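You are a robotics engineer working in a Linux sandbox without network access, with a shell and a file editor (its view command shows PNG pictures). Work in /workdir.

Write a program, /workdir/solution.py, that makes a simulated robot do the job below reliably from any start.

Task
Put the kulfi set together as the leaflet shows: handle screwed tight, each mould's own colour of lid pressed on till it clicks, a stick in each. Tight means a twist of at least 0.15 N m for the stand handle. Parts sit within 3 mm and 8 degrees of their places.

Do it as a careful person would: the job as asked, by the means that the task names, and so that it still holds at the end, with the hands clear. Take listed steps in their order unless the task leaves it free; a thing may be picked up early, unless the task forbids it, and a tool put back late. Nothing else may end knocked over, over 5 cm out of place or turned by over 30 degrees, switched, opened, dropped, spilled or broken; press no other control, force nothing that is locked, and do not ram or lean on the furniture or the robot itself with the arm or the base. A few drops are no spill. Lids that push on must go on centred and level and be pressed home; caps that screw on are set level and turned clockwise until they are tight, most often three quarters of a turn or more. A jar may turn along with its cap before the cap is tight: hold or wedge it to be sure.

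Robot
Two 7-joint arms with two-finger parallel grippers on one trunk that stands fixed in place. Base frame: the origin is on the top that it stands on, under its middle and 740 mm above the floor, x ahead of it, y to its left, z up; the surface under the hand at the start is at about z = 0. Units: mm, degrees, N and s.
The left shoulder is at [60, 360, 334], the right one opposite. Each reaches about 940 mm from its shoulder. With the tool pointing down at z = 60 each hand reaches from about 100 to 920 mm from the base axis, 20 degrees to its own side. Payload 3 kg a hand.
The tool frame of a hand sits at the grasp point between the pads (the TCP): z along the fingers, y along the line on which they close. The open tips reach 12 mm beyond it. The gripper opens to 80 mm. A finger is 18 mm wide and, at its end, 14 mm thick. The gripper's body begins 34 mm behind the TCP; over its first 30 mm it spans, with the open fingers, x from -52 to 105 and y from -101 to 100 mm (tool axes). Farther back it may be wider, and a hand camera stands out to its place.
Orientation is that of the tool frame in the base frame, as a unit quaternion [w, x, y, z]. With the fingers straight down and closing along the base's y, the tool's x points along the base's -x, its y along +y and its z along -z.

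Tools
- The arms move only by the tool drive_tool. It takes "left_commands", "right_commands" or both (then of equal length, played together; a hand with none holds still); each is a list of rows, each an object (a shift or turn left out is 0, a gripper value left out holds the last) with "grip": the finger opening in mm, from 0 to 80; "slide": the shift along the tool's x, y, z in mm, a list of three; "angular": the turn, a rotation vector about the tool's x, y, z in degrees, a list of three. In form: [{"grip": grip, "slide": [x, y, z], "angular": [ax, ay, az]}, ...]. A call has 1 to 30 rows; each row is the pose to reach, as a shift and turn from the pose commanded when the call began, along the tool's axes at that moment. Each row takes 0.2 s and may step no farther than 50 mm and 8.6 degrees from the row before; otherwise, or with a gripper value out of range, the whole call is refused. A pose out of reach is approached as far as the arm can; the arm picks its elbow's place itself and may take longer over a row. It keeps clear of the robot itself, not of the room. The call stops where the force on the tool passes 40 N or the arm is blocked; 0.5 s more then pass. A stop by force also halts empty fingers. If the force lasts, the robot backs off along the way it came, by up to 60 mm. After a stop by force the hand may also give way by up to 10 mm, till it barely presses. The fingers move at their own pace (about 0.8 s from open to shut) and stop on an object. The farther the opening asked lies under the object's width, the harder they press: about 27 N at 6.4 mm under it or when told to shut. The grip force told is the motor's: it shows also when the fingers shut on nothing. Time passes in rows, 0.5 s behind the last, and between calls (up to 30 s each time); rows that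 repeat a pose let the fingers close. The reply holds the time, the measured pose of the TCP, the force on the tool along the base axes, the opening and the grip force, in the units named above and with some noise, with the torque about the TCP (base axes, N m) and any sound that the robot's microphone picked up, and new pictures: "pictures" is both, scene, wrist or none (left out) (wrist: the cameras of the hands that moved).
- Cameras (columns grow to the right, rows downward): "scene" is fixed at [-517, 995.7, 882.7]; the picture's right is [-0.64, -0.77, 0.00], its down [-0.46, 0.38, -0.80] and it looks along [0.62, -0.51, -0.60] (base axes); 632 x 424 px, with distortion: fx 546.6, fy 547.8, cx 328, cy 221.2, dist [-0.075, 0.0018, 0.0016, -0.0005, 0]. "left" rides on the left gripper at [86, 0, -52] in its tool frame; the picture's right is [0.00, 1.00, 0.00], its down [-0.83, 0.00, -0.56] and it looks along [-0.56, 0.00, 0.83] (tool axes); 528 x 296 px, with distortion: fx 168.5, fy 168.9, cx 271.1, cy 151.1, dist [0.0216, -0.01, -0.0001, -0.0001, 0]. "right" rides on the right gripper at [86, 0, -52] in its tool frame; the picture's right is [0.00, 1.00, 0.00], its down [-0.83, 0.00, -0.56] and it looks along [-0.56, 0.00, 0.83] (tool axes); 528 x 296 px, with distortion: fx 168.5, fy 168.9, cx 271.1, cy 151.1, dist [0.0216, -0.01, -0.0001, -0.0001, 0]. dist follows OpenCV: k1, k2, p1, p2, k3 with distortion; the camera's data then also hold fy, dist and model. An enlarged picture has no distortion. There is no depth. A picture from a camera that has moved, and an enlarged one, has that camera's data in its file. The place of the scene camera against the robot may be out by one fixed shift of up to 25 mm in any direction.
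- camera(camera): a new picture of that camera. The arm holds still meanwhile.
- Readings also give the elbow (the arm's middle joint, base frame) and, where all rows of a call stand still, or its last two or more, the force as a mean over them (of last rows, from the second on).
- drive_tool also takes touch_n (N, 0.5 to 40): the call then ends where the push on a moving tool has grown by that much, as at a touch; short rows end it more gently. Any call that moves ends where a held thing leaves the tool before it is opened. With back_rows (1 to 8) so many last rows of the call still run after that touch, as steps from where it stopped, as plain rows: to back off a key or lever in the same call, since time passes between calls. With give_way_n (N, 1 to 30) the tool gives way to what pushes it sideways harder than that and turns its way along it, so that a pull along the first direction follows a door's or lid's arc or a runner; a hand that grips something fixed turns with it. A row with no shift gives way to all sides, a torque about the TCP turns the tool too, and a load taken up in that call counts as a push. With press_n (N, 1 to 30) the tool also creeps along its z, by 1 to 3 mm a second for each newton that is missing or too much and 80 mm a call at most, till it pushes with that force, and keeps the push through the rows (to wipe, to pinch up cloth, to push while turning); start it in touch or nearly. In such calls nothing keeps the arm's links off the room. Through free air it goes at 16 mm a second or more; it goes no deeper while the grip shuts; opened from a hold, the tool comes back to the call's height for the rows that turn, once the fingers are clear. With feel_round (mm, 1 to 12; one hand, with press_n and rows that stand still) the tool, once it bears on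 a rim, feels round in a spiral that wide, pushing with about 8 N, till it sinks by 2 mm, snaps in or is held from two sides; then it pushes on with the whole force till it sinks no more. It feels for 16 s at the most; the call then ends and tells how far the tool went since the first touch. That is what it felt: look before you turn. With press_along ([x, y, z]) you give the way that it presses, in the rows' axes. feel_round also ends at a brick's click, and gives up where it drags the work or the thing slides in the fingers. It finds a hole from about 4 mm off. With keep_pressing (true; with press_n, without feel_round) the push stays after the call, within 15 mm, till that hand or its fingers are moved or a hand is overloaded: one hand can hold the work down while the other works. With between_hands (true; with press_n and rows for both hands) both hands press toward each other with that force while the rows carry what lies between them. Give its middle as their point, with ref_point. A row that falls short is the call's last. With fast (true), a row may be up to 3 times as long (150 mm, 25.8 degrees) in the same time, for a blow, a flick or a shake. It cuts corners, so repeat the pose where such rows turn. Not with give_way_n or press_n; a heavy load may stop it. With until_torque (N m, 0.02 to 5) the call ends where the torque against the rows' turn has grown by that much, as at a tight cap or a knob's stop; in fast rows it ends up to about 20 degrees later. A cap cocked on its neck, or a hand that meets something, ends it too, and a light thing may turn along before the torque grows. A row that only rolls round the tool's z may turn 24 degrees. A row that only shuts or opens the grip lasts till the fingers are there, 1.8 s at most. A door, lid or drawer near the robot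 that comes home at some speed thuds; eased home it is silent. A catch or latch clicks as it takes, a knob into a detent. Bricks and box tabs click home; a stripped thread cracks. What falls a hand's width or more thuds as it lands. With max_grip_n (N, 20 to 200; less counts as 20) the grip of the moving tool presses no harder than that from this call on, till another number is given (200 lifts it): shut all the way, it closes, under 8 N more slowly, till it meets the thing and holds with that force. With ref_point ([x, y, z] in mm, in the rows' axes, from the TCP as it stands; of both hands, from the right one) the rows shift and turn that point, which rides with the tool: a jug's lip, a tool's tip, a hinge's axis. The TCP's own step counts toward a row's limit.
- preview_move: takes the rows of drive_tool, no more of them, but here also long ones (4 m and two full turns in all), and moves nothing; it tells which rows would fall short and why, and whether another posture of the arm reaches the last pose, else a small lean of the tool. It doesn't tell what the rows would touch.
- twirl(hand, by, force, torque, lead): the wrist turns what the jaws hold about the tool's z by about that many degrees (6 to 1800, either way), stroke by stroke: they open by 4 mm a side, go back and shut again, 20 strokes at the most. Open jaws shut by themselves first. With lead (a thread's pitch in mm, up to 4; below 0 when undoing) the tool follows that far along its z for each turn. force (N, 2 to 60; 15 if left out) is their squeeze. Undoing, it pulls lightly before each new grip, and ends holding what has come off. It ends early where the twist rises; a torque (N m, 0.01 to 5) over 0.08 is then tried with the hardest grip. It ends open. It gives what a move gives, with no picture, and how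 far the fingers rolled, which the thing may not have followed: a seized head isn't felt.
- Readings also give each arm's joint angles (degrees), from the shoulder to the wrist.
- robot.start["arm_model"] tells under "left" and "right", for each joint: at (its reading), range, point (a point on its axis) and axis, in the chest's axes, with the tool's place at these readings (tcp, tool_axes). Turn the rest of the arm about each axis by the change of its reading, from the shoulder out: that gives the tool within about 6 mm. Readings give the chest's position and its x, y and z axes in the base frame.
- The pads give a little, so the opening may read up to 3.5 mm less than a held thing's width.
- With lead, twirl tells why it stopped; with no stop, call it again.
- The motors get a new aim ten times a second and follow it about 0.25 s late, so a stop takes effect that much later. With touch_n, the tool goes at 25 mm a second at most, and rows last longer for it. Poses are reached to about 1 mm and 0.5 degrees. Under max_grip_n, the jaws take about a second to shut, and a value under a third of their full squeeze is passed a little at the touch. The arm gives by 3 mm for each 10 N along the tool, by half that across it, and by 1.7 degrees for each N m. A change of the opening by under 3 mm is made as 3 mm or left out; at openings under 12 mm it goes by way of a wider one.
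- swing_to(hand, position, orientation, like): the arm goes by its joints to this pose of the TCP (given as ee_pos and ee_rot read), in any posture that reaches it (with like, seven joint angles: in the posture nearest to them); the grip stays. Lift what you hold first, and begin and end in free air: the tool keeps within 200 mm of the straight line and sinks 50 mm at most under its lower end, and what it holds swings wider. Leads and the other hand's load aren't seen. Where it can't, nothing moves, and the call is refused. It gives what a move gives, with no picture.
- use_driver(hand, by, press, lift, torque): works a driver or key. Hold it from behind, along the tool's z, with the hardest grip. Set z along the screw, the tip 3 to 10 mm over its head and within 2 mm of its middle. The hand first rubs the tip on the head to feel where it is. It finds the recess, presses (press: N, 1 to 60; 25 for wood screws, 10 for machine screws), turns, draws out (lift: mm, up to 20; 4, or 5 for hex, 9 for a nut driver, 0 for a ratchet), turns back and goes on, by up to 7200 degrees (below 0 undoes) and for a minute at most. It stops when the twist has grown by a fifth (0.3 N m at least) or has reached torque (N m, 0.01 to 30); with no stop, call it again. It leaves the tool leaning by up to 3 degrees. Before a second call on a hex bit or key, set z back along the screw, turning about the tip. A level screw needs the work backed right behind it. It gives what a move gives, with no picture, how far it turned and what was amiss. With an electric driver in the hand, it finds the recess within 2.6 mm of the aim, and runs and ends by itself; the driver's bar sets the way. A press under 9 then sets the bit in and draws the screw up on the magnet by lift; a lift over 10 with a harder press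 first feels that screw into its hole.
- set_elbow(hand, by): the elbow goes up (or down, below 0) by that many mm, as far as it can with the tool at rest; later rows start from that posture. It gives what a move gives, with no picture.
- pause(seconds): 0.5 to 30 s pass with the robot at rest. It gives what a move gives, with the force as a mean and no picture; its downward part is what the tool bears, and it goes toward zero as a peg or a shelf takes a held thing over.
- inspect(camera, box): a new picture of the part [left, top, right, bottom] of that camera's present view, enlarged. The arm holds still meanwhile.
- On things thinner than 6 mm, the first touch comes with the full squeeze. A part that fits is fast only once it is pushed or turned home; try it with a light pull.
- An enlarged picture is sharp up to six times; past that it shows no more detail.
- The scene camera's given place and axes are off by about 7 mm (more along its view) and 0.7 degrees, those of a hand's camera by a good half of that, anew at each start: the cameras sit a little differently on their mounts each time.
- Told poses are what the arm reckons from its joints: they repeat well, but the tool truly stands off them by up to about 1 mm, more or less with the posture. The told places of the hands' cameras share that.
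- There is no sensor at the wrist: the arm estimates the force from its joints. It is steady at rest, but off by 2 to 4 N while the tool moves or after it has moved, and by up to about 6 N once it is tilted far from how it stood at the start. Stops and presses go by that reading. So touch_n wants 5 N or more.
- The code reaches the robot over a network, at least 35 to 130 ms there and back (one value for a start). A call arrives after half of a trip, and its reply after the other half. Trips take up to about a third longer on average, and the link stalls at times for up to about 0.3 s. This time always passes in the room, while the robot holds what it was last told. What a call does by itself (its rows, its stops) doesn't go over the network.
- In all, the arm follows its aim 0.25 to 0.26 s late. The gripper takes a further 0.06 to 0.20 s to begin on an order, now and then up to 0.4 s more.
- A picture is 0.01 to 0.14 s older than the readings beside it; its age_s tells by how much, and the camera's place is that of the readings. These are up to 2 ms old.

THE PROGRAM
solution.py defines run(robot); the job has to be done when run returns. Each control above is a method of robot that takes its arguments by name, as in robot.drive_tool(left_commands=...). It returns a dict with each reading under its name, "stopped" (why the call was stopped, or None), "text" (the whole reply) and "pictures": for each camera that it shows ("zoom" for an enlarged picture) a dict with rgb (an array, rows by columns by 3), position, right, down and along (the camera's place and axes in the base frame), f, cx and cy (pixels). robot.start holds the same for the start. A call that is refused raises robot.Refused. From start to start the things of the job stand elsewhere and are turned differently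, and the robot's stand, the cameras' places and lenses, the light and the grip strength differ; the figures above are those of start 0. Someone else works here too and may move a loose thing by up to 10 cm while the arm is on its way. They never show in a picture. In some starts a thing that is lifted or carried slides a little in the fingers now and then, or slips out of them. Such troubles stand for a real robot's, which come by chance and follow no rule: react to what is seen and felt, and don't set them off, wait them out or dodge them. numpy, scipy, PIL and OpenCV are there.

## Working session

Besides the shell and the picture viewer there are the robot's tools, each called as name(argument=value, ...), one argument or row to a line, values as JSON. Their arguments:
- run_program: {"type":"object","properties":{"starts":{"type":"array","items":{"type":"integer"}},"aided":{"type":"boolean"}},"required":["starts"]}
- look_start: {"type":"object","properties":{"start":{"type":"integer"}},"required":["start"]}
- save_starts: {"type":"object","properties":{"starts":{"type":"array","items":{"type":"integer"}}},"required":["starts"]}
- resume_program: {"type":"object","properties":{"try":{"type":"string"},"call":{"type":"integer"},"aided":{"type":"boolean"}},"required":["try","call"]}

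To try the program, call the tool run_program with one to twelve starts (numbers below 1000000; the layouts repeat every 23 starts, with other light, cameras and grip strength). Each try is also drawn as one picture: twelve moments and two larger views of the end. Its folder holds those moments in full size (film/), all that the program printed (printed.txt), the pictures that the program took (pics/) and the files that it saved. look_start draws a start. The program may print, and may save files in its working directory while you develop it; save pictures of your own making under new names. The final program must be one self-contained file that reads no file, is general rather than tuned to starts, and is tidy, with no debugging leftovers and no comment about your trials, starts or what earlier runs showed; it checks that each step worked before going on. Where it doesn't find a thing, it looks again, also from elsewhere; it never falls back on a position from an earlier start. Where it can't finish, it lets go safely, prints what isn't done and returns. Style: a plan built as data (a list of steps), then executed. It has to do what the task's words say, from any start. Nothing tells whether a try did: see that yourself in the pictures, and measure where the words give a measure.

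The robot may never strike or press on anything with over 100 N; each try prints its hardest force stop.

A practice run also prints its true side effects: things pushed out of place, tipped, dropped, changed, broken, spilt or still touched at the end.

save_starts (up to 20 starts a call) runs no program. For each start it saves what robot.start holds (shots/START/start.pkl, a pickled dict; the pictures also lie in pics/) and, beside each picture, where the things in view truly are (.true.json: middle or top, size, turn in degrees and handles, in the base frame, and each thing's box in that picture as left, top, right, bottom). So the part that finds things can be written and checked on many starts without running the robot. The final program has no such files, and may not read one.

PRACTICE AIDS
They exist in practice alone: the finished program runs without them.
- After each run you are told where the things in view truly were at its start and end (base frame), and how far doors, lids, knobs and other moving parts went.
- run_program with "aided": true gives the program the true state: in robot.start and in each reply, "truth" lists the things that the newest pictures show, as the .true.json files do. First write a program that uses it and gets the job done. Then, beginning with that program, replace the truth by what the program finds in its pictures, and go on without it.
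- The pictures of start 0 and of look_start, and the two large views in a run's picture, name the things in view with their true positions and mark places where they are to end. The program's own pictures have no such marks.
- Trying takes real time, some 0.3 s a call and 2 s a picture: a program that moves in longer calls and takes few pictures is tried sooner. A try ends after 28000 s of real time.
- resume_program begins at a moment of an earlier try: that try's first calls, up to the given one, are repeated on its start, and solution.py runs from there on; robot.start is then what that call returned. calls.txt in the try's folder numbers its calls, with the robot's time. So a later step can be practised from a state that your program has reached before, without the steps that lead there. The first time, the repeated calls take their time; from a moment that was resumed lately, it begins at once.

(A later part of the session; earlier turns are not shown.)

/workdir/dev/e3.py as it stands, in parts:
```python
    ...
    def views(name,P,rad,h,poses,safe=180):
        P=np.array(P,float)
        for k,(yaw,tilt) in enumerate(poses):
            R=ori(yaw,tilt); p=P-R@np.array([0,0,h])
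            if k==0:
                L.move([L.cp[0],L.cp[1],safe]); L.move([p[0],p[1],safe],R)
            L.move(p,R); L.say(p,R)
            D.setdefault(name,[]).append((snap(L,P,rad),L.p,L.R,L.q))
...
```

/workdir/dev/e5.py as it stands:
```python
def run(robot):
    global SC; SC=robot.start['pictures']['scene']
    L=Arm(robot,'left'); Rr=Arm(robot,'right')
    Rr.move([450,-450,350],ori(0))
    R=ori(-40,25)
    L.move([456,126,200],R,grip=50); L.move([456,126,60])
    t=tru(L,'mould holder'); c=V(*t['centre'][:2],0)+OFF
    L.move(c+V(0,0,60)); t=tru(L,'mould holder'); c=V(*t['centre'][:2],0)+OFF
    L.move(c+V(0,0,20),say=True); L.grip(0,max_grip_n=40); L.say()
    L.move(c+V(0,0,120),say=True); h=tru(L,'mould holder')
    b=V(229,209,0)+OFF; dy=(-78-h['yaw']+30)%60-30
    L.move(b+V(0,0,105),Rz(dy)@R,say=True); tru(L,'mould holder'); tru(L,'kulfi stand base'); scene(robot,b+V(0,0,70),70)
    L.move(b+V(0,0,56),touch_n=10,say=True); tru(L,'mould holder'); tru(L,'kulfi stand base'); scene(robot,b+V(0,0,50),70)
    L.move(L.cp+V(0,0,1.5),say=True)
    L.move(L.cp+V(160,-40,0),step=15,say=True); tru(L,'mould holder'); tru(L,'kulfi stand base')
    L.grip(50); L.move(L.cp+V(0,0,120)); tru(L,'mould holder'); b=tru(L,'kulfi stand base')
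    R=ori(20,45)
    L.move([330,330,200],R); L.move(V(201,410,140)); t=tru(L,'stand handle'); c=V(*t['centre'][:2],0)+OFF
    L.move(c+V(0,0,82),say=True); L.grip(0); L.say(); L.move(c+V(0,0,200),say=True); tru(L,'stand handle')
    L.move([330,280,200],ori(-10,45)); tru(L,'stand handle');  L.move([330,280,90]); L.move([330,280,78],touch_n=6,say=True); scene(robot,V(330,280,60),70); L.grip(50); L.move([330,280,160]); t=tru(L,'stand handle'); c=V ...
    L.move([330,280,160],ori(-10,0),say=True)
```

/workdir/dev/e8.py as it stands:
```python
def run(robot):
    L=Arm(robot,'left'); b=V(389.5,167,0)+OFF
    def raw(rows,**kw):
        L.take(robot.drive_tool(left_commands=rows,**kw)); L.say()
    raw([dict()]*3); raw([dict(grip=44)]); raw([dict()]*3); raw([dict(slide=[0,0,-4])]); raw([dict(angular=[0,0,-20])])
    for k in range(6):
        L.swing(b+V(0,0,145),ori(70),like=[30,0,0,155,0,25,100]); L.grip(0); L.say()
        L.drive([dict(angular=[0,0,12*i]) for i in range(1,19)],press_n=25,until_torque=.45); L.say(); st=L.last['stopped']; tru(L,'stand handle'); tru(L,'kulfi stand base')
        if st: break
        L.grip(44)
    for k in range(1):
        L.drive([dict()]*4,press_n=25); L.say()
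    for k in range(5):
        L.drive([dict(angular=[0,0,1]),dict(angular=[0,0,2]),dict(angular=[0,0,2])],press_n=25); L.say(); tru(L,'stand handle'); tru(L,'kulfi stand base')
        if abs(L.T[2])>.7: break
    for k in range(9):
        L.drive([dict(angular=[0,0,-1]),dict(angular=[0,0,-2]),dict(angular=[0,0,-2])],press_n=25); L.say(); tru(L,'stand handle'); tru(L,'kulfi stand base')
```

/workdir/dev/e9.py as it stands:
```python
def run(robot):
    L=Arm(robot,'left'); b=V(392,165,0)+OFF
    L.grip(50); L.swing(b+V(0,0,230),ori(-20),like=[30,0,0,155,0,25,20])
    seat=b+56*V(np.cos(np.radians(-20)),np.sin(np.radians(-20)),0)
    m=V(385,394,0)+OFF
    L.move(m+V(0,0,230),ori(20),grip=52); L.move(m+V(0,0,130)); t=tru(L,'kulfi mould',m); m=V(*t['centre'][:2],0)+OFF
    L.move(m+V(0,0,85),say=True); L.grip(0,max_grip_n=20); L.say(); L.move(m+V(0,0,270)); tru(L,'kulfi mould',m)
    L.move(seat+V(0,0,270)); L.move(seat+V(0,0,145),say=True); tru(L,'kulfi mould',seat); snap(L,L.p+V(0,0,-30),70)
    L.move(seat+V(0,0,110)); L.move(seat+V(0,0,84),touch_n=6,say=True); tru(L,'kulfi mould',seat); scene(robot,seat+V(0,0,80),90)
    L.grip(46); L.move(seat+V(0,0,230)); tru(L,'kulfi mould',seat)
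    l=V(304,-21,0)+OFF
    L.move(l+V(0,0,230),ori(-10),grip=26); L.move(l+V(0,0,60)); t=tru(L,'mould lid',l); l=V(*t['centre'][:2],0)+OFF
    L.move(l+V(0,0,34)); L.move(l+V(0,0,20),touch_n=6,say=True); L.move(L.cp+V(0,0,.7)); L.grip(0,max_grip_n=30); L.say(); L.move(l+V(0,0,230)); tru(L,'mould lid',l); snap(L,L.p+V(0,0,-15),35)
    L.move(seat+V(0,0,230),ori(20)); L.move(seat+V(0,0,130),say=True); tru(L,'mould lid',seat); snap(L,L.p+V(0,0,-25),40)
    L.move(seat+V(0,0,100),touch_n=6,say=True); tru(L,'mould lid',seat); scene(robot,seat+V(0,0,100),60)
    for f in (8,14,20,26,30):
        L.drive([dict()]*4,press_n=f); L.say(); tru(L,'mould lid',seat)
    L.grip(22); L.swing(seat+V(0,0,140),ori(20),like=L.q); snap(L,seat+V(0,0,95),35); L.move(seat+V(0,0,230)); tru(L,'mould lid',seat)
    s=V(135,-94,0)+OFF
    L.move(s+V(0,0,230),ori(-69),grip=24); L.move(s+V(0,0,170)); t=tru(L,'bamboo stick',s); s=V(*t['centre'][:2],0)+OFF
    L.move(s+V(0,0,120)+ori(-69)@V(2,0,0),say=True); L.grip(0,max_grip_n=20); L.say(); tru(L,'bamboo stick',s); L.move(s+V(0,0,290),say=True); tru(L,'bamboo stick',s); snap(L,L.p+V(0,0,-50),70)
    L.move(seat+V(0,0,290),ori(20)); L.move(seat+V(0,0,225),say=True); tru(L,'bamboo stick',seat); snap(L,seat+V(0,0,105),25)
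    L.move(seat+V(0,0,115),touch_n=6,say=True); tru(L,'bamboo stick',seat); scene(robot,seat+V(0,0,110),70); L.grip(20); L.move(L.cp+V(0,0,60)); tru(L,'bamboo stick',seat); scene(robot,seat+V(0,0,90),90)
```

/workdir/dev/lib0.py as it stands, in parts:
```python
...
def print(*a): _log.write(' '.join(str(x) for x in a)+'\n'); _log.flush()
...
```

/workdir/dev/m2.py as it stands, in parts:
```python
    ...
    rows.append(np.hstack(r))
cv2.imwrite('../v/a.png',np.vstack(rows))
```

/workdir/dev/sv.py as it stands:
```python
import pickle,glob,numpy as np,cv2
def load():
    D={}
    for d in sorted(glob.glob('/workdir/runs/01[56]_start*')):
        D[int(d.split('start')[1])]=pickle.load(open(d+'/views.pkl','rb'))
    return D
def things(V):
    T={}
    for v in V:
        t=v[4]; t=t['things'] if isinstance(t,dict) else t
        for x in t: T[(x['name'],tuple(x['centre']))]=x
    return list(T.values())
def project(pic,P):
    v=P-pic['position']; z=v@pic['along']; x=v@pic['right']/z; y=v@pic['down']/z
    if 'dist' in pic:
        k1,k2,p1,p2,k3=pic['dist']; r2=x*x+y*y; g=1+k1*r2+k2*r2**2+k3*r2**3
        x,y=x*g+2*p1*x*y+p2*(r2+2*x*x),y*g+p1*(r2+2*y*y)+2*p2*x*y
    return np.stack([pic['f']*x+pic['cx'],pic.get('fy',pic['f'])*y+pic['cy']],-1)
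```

View /workdir/v/a.png

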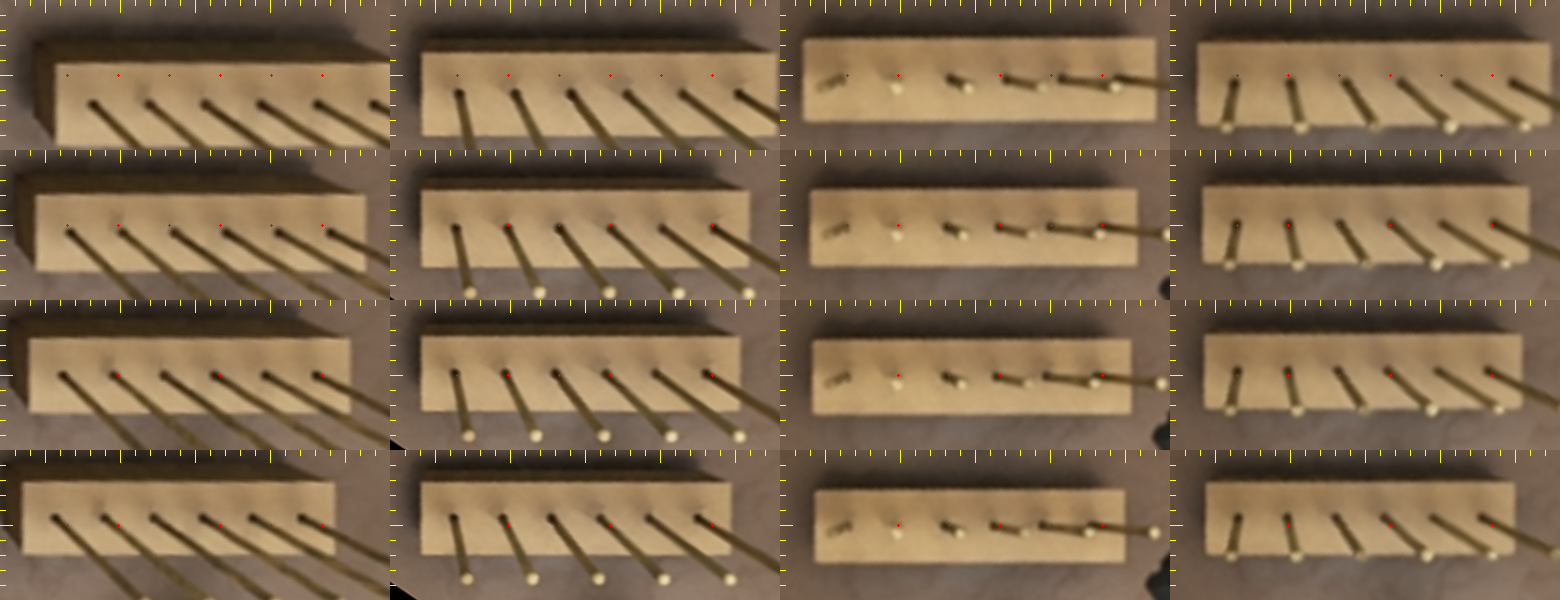

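```bash
cd /workdir/dev; cat > m3.py <<'E'
from sv import *
import matplotlib; matplotlib.use('Agg'); import matplotlib.pyplot as plt
np.set_printoptions(precision=2,suppress=True)
D=load(); S={}
rng=np.random.default_rng(0)
def samp(pic,P):
    uv=project(pic,P); H,W=pic['rgb'].shape[:2]; ok=(uv[:,0]>1)&(uv[:,0]<W-2)&(uv[:,1]>1)&(uv[:,1]<185)&((P-pic['position'])@pic['along']>100)
    uv=uv[ok].round().astype(int); return cv2.GaussianBlur(pic['rgb'],(0,0),.7)[uv[:,1],uv[:,0]].astype(float)
for s,V in D.items():
    T=things(V); refs=[]
    for v in V[:6]:
        pic=v[0]; G=np.c_[rng.uniform(150,550,4000),rng.uniform(-100,700,4000),np.zeros(4000)]
        c=samp(pic,G); ref=np.median(c,0); refs.append(ref)
    print(s,[r.round().astype(int).tolist() for r in refs[::2]]); ref=np.median(refs,0)
    for v in V[:6]:
        pic=v[0]; G=np.c_[rng.uniform(150,550,150),rng.uniform(-100,700,150),np.zeros(150)]
        S.setdefault('table',[]).append(np.log((samp(pic,G)+8)/(ref+8)))
        for t in T:
            c=np.array(t['centre']); a=rng.uniform(0,6.3,8); d=np.c_[np.cos(a),np.sin(a),0*a]; n=t['name']
            if n=='mould lid': P=c*[1,1,0]+14*d+[0,0,13]
            elif n=='kulfi mould': P=c*[1,1,0]+7*d+np.outer(rng.uniform(10,80,8),[0,0,1])
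            elif n=='kulfi stand base': P=c*[1,1,0]+35*d+[0,0,5]
            elif n=='mould holder': P=c*[1,1,0]+27*d+[0,0,4]
            elif n=='stand handle': P=c*[1,1,0]+5*d+np.outer(rng.choice([5,80],8),[0,0,1])
            else: P=c*[1,1,0]+14*d+[0,0,39]
            S.setdefault(n,[]).append(np.log((samp(pic,P)+8)/(ref+8)))
fig,ax=plt.subplots(1,3,figsize=(18,6.5))
for n,L in S.items():
    L=np.concatenate(L); u=L[:,0]-L[:,1]; v=L[:,2]-L[:,1]; l=L.mean(1)
    ax[0].scatter(u,v,s=2,label=n); ax[1].scatter(u,l,s=2); ax[2].scatter(v,l,s=2)
ax[0].legend(markerscale=6); [a.grid() for a in ax]; plt.tight_layout(); plt.savefig('../v/a.png',dpi=85)
E
python3 m3.py
```

```text
Traceback (most recent call last):
  File "/workdir/dev/m3.py", line 2, in <module>
    import matplotlib; matplotlib.use('Agg'); import matplotlib.pyplot as plt
    ^^^^^^^^^^^^^^^^^
ModuleNotFoundError: No module named 'matplotlib'
```

View /workdir/v/a.png

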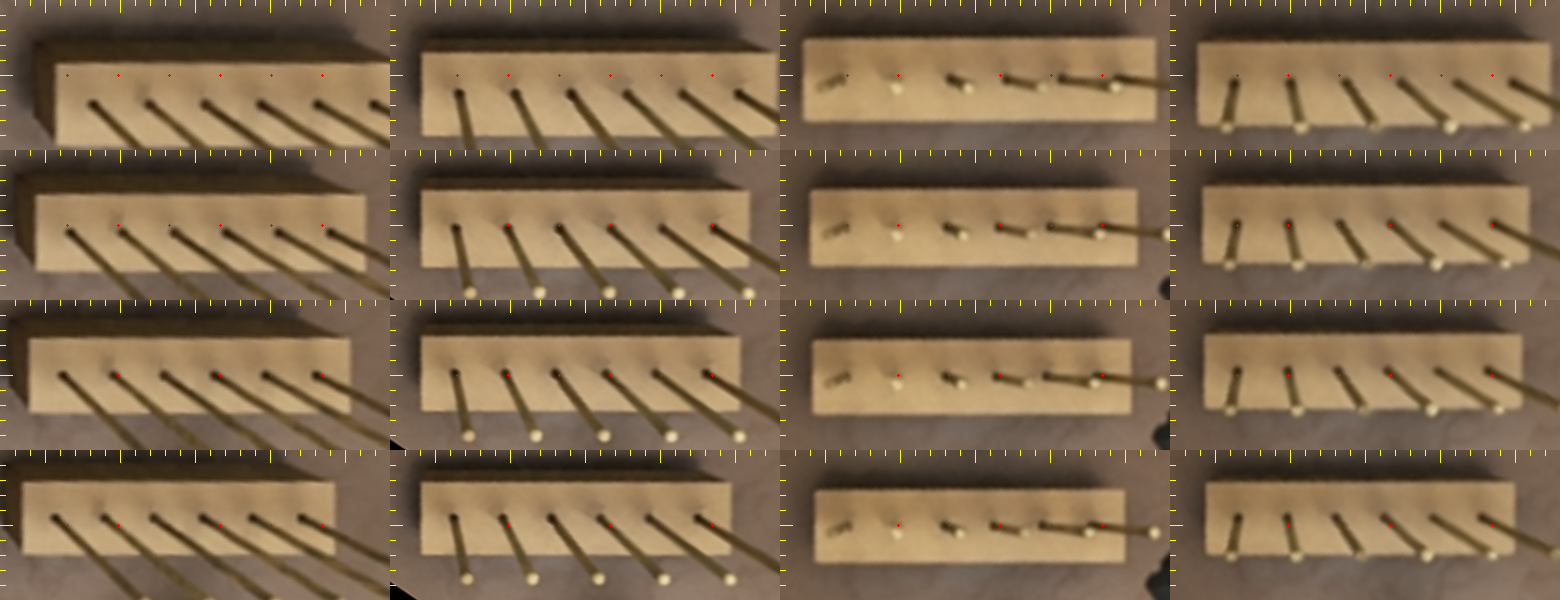

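```bash
cd /workdir/dev; python3 - <<'E'
s=open('m3.py').read().replace("import matplotlib; matplotlib.use('Agg'); import matplotlib.pyplot as plt\n","")
s=s[:s.index('fig,ax')]+'''
im=np.full((500,1500,3),255,np.uint8)
cols={'table':(0,60,120),'mould lid':(0,0,255),'kulfi mould':(255,0,255),'kulfi stand base':(255,0,0),'mould holder':(255,200,0),'stand handle':(0,0,0),'bamboo stick':(0,180,0)}
for p in range(3):
    for g in np.arange(-1.5,1.6,.5):
        x=int(250+g*160); cv2.line(im,(p*500+x,0),(p*500+x,499),(200,200,200),1); cv2.line(im,(p*500,500-x),(p*500+499,500-x),(200,200,200),1); cv2.putText(im,str(g),(p*500+x,495),0,.4,(0,0,0),1); cv2.putText(im,str(g),(p*500,500-x),0,.4,(0,0,0),1)
for n,L in S.items():
    L=np.concatenate(L); u=L[:,0]-L[:,1]; v=L[:,2]-L[:,1]; l=L.mean(1)
    for p,(a,b) in enumerate(((u,v),(u,l),(v,l))):
        im[np.clip(250-b*160,0,499).astype(int),p*500+np.clip(250+a*160,0,499).astype(int)]=cols[n]
cv2.imwrite('../v/a.png',im)
'''
open('m3.py','w').write(s)
E
python3 m3.py
```

```text
14 [[92, 75, 56], [116, 95, 74], [99, 80, 57]]
2 [[94, 70, 50], [91, 69, 50], [87, 65, 45]]
0 [[110, 84, 61], [128, 98, 73], [107, 80, 56]]
1 [[96, 82, 65], [99, 84, 68], [86, 70, 54]]
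10 [[100, 78, 62], [113, 89, 73], [109, 85, 66]]
11 [[90, 70, 52], [116, 92, 71], [98, 77, 57]]
3 [[102, 81, 62], [100, 84, 66], [93, 73, 54]]
4 [[95, 76, 57], [103, 86, 65], [88, 70, 51]]
5 [[98, 77, 59], [109, 87, 67], [99, 77, 57]]
6 [[94, 75, 59], [110, 90, 73], [97, 76, 58]]
7 [[89, 64, 46], [112, 83, 63], [93, 65, 44]]
8 [[89, 70, 52], [99, 80, 60], [87, 67, 48]]
9 [[123, 99, 75], [142, 115, 90], [124, 98, 72]]
```

View /workdir/v/a.png

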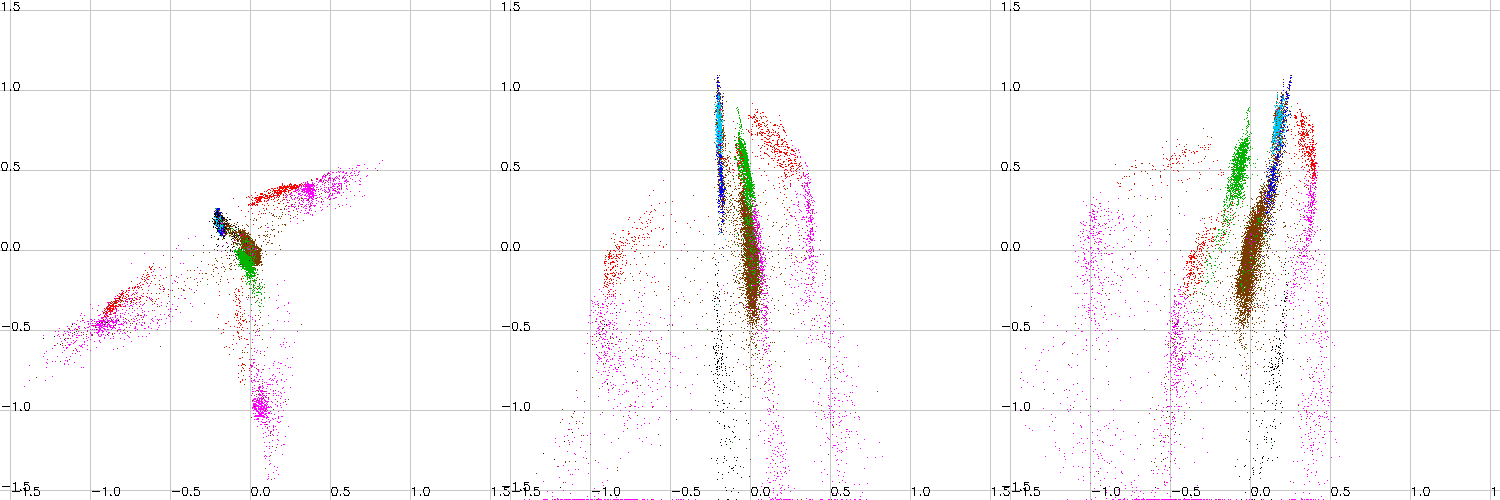

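```bash
cd /workdir/dev; ls -la --time-style=full-iso ../runs/016_start*/views.pkl | awk '{print $7,$9}' | sort; cat > m4.py <<'E'
from sv import *
np.set_printoptions(precision=1,suppress=True)
S=pickle.load(open('/workdir/shots/3/start.pkl','rb')); print([ (j['range']) for j in S['arm_model']['left']['joints']] if 'joints' in S['arm_model']['left'] else S['arm_model']['left'])
D=load()
def rect(pic,O,U,Vv,nu,nv):
    a,b=np.meshgrid(np.arange(nu),np.arange(nv)); uv=project(pic,O+a[...,None]*U+b[...,None]*Vv).astype(np.float32)
    return cv2.remap(pic['rgb'][...,::-1].copy(),uv[...,0],uv[...,1],cv2.INTER_CUBIC)
r=[]
for s,k,z in ((4,4,0),(4,5,0),(4,3,0),(4,4,120),(4,5,120),(4,3,120)):
    im=rect(D[s][k][0],np.array([-130,130.,z]),np.array([1.,0,0]),np.array([0,-1.,0]),260,260)
    for x in range(-100,101,50): cv2.line(im,(x+130,0),(x+130,259),(0,255,255) if x==0 else (90,90,90),1); cv2.line(im,(0,x+130),(259,x+130),(0,255,255) if x==0 else (90,90,90),1)
    r.append(im)
V=pickle.load(open('/workdir/runs/008_start19/views.pkl','rb'))
h=[cv2.resize((255*(v[0]['rgb'][...,::-1]/255.)**.6).astype(np.uint8),(520,292)) for v in V['handle'][:3]]
b=[cv2.resize(v[0]['rgb'][...,::-1],(520,292)) for v in (V['base'][0],V['stick'][0],V['mould'][0])]
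cv2.imwrite('../v/a.png',np.vstack([np.hstack(r),np.hstack(h),np.hstack(b)]))
print({k:len(v) for k,v in V.items()})
E
python3 m4.py; ls ../runs/014_start19/pics | grep png | tr '\n' ' '
```

```text
04:42:56.167777958 ../runs/016_start5/views.pkl
04:42:58.109863996 ../runs/016_start10/views.pkl
04:42:59.345864048 ../runs/016_start8/views.pkl
04:43:00.004931672 ../runs/016_start11/views.pkl
04:43:23.389865062 ../runs/016_start6/views.pkl
04:43:23.749528796 ../runs/016_start3/views.pkl
04:43:24.048159079 ../runs/016_start1/views.pkl
04:43:26.002095367 ../runs/016_start0/views.pkl
04:43:48.136076118 ../runs/016_start7/views.pkl
04:43:49.413949862 ../runs/016_start9/views.pkl
04:43:52.456594498 ../runs/016_start4/views.pkl
{'at': [-32.73, -31.9, 4.36, 161.08, 2.96, 50.69, -30.9], 'range': [[-164.0, 164.0], [-99.0, 99.0], [-164.0, 164.0], [6.0, 174.0], [-164.0, 164.0], [-33.0, 179.0], [-209.0, 119.0]], 'point': [[60.0, 360.0, 0.0], [60.0, 360.0, 0.0], [-80.5, 269.7, 268.3], [-18.3, 302.2, 311.8], [283.8, 478.1, 132.9], [283.8, 478.1, 132.9], [359.5, 523.4, 26.0]], 'axis': [[0.0, 0.0, -1.0], [-0.5407, 0.8412, 0.0], [0.4445, 0.2858, -0.849], [-0.4849, 0.8736, 0.0401], [-0.6648, -0.398, 0.6322], [-0.5136, 0.858, 0.0002], [-0.0014, -0.001, 1.0]], 'slides': [False, False, False, False, False, False, False], 'tcp': [359.6, 523.5, -74.0], 'tool_axes': [[-1.0, -0.0001, -0.0014], [-0.0001, 1.0, 0.001], [0.0014, 0.001, -1.0]]}
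{'holder': 7, 'hub': 5, 'lid': 6, 'base': 5, 'post': 5, 'mould': 4, 'handle': 3, 'stick': 3}
206_left.png 212_left.png 216_left.png 220_left.png 221_zoom.png 224_left.png 225_zoom.png 228_left.png 231_left.png 238_left.png 239_zoom.png 242_left.png 243_zoom.png 245_left.png 247_zoom.png 249_left.png 251_left.png 253_left.png 255_left.png 257_left.png 260_zoom.png 263_left.png 266_left.png 269_left.png 271_left.png 272_zoom.png 276_left.png 277_zoom.png 279_left.png 280_zoom.png 283_left.png 284_zoom.png 
```

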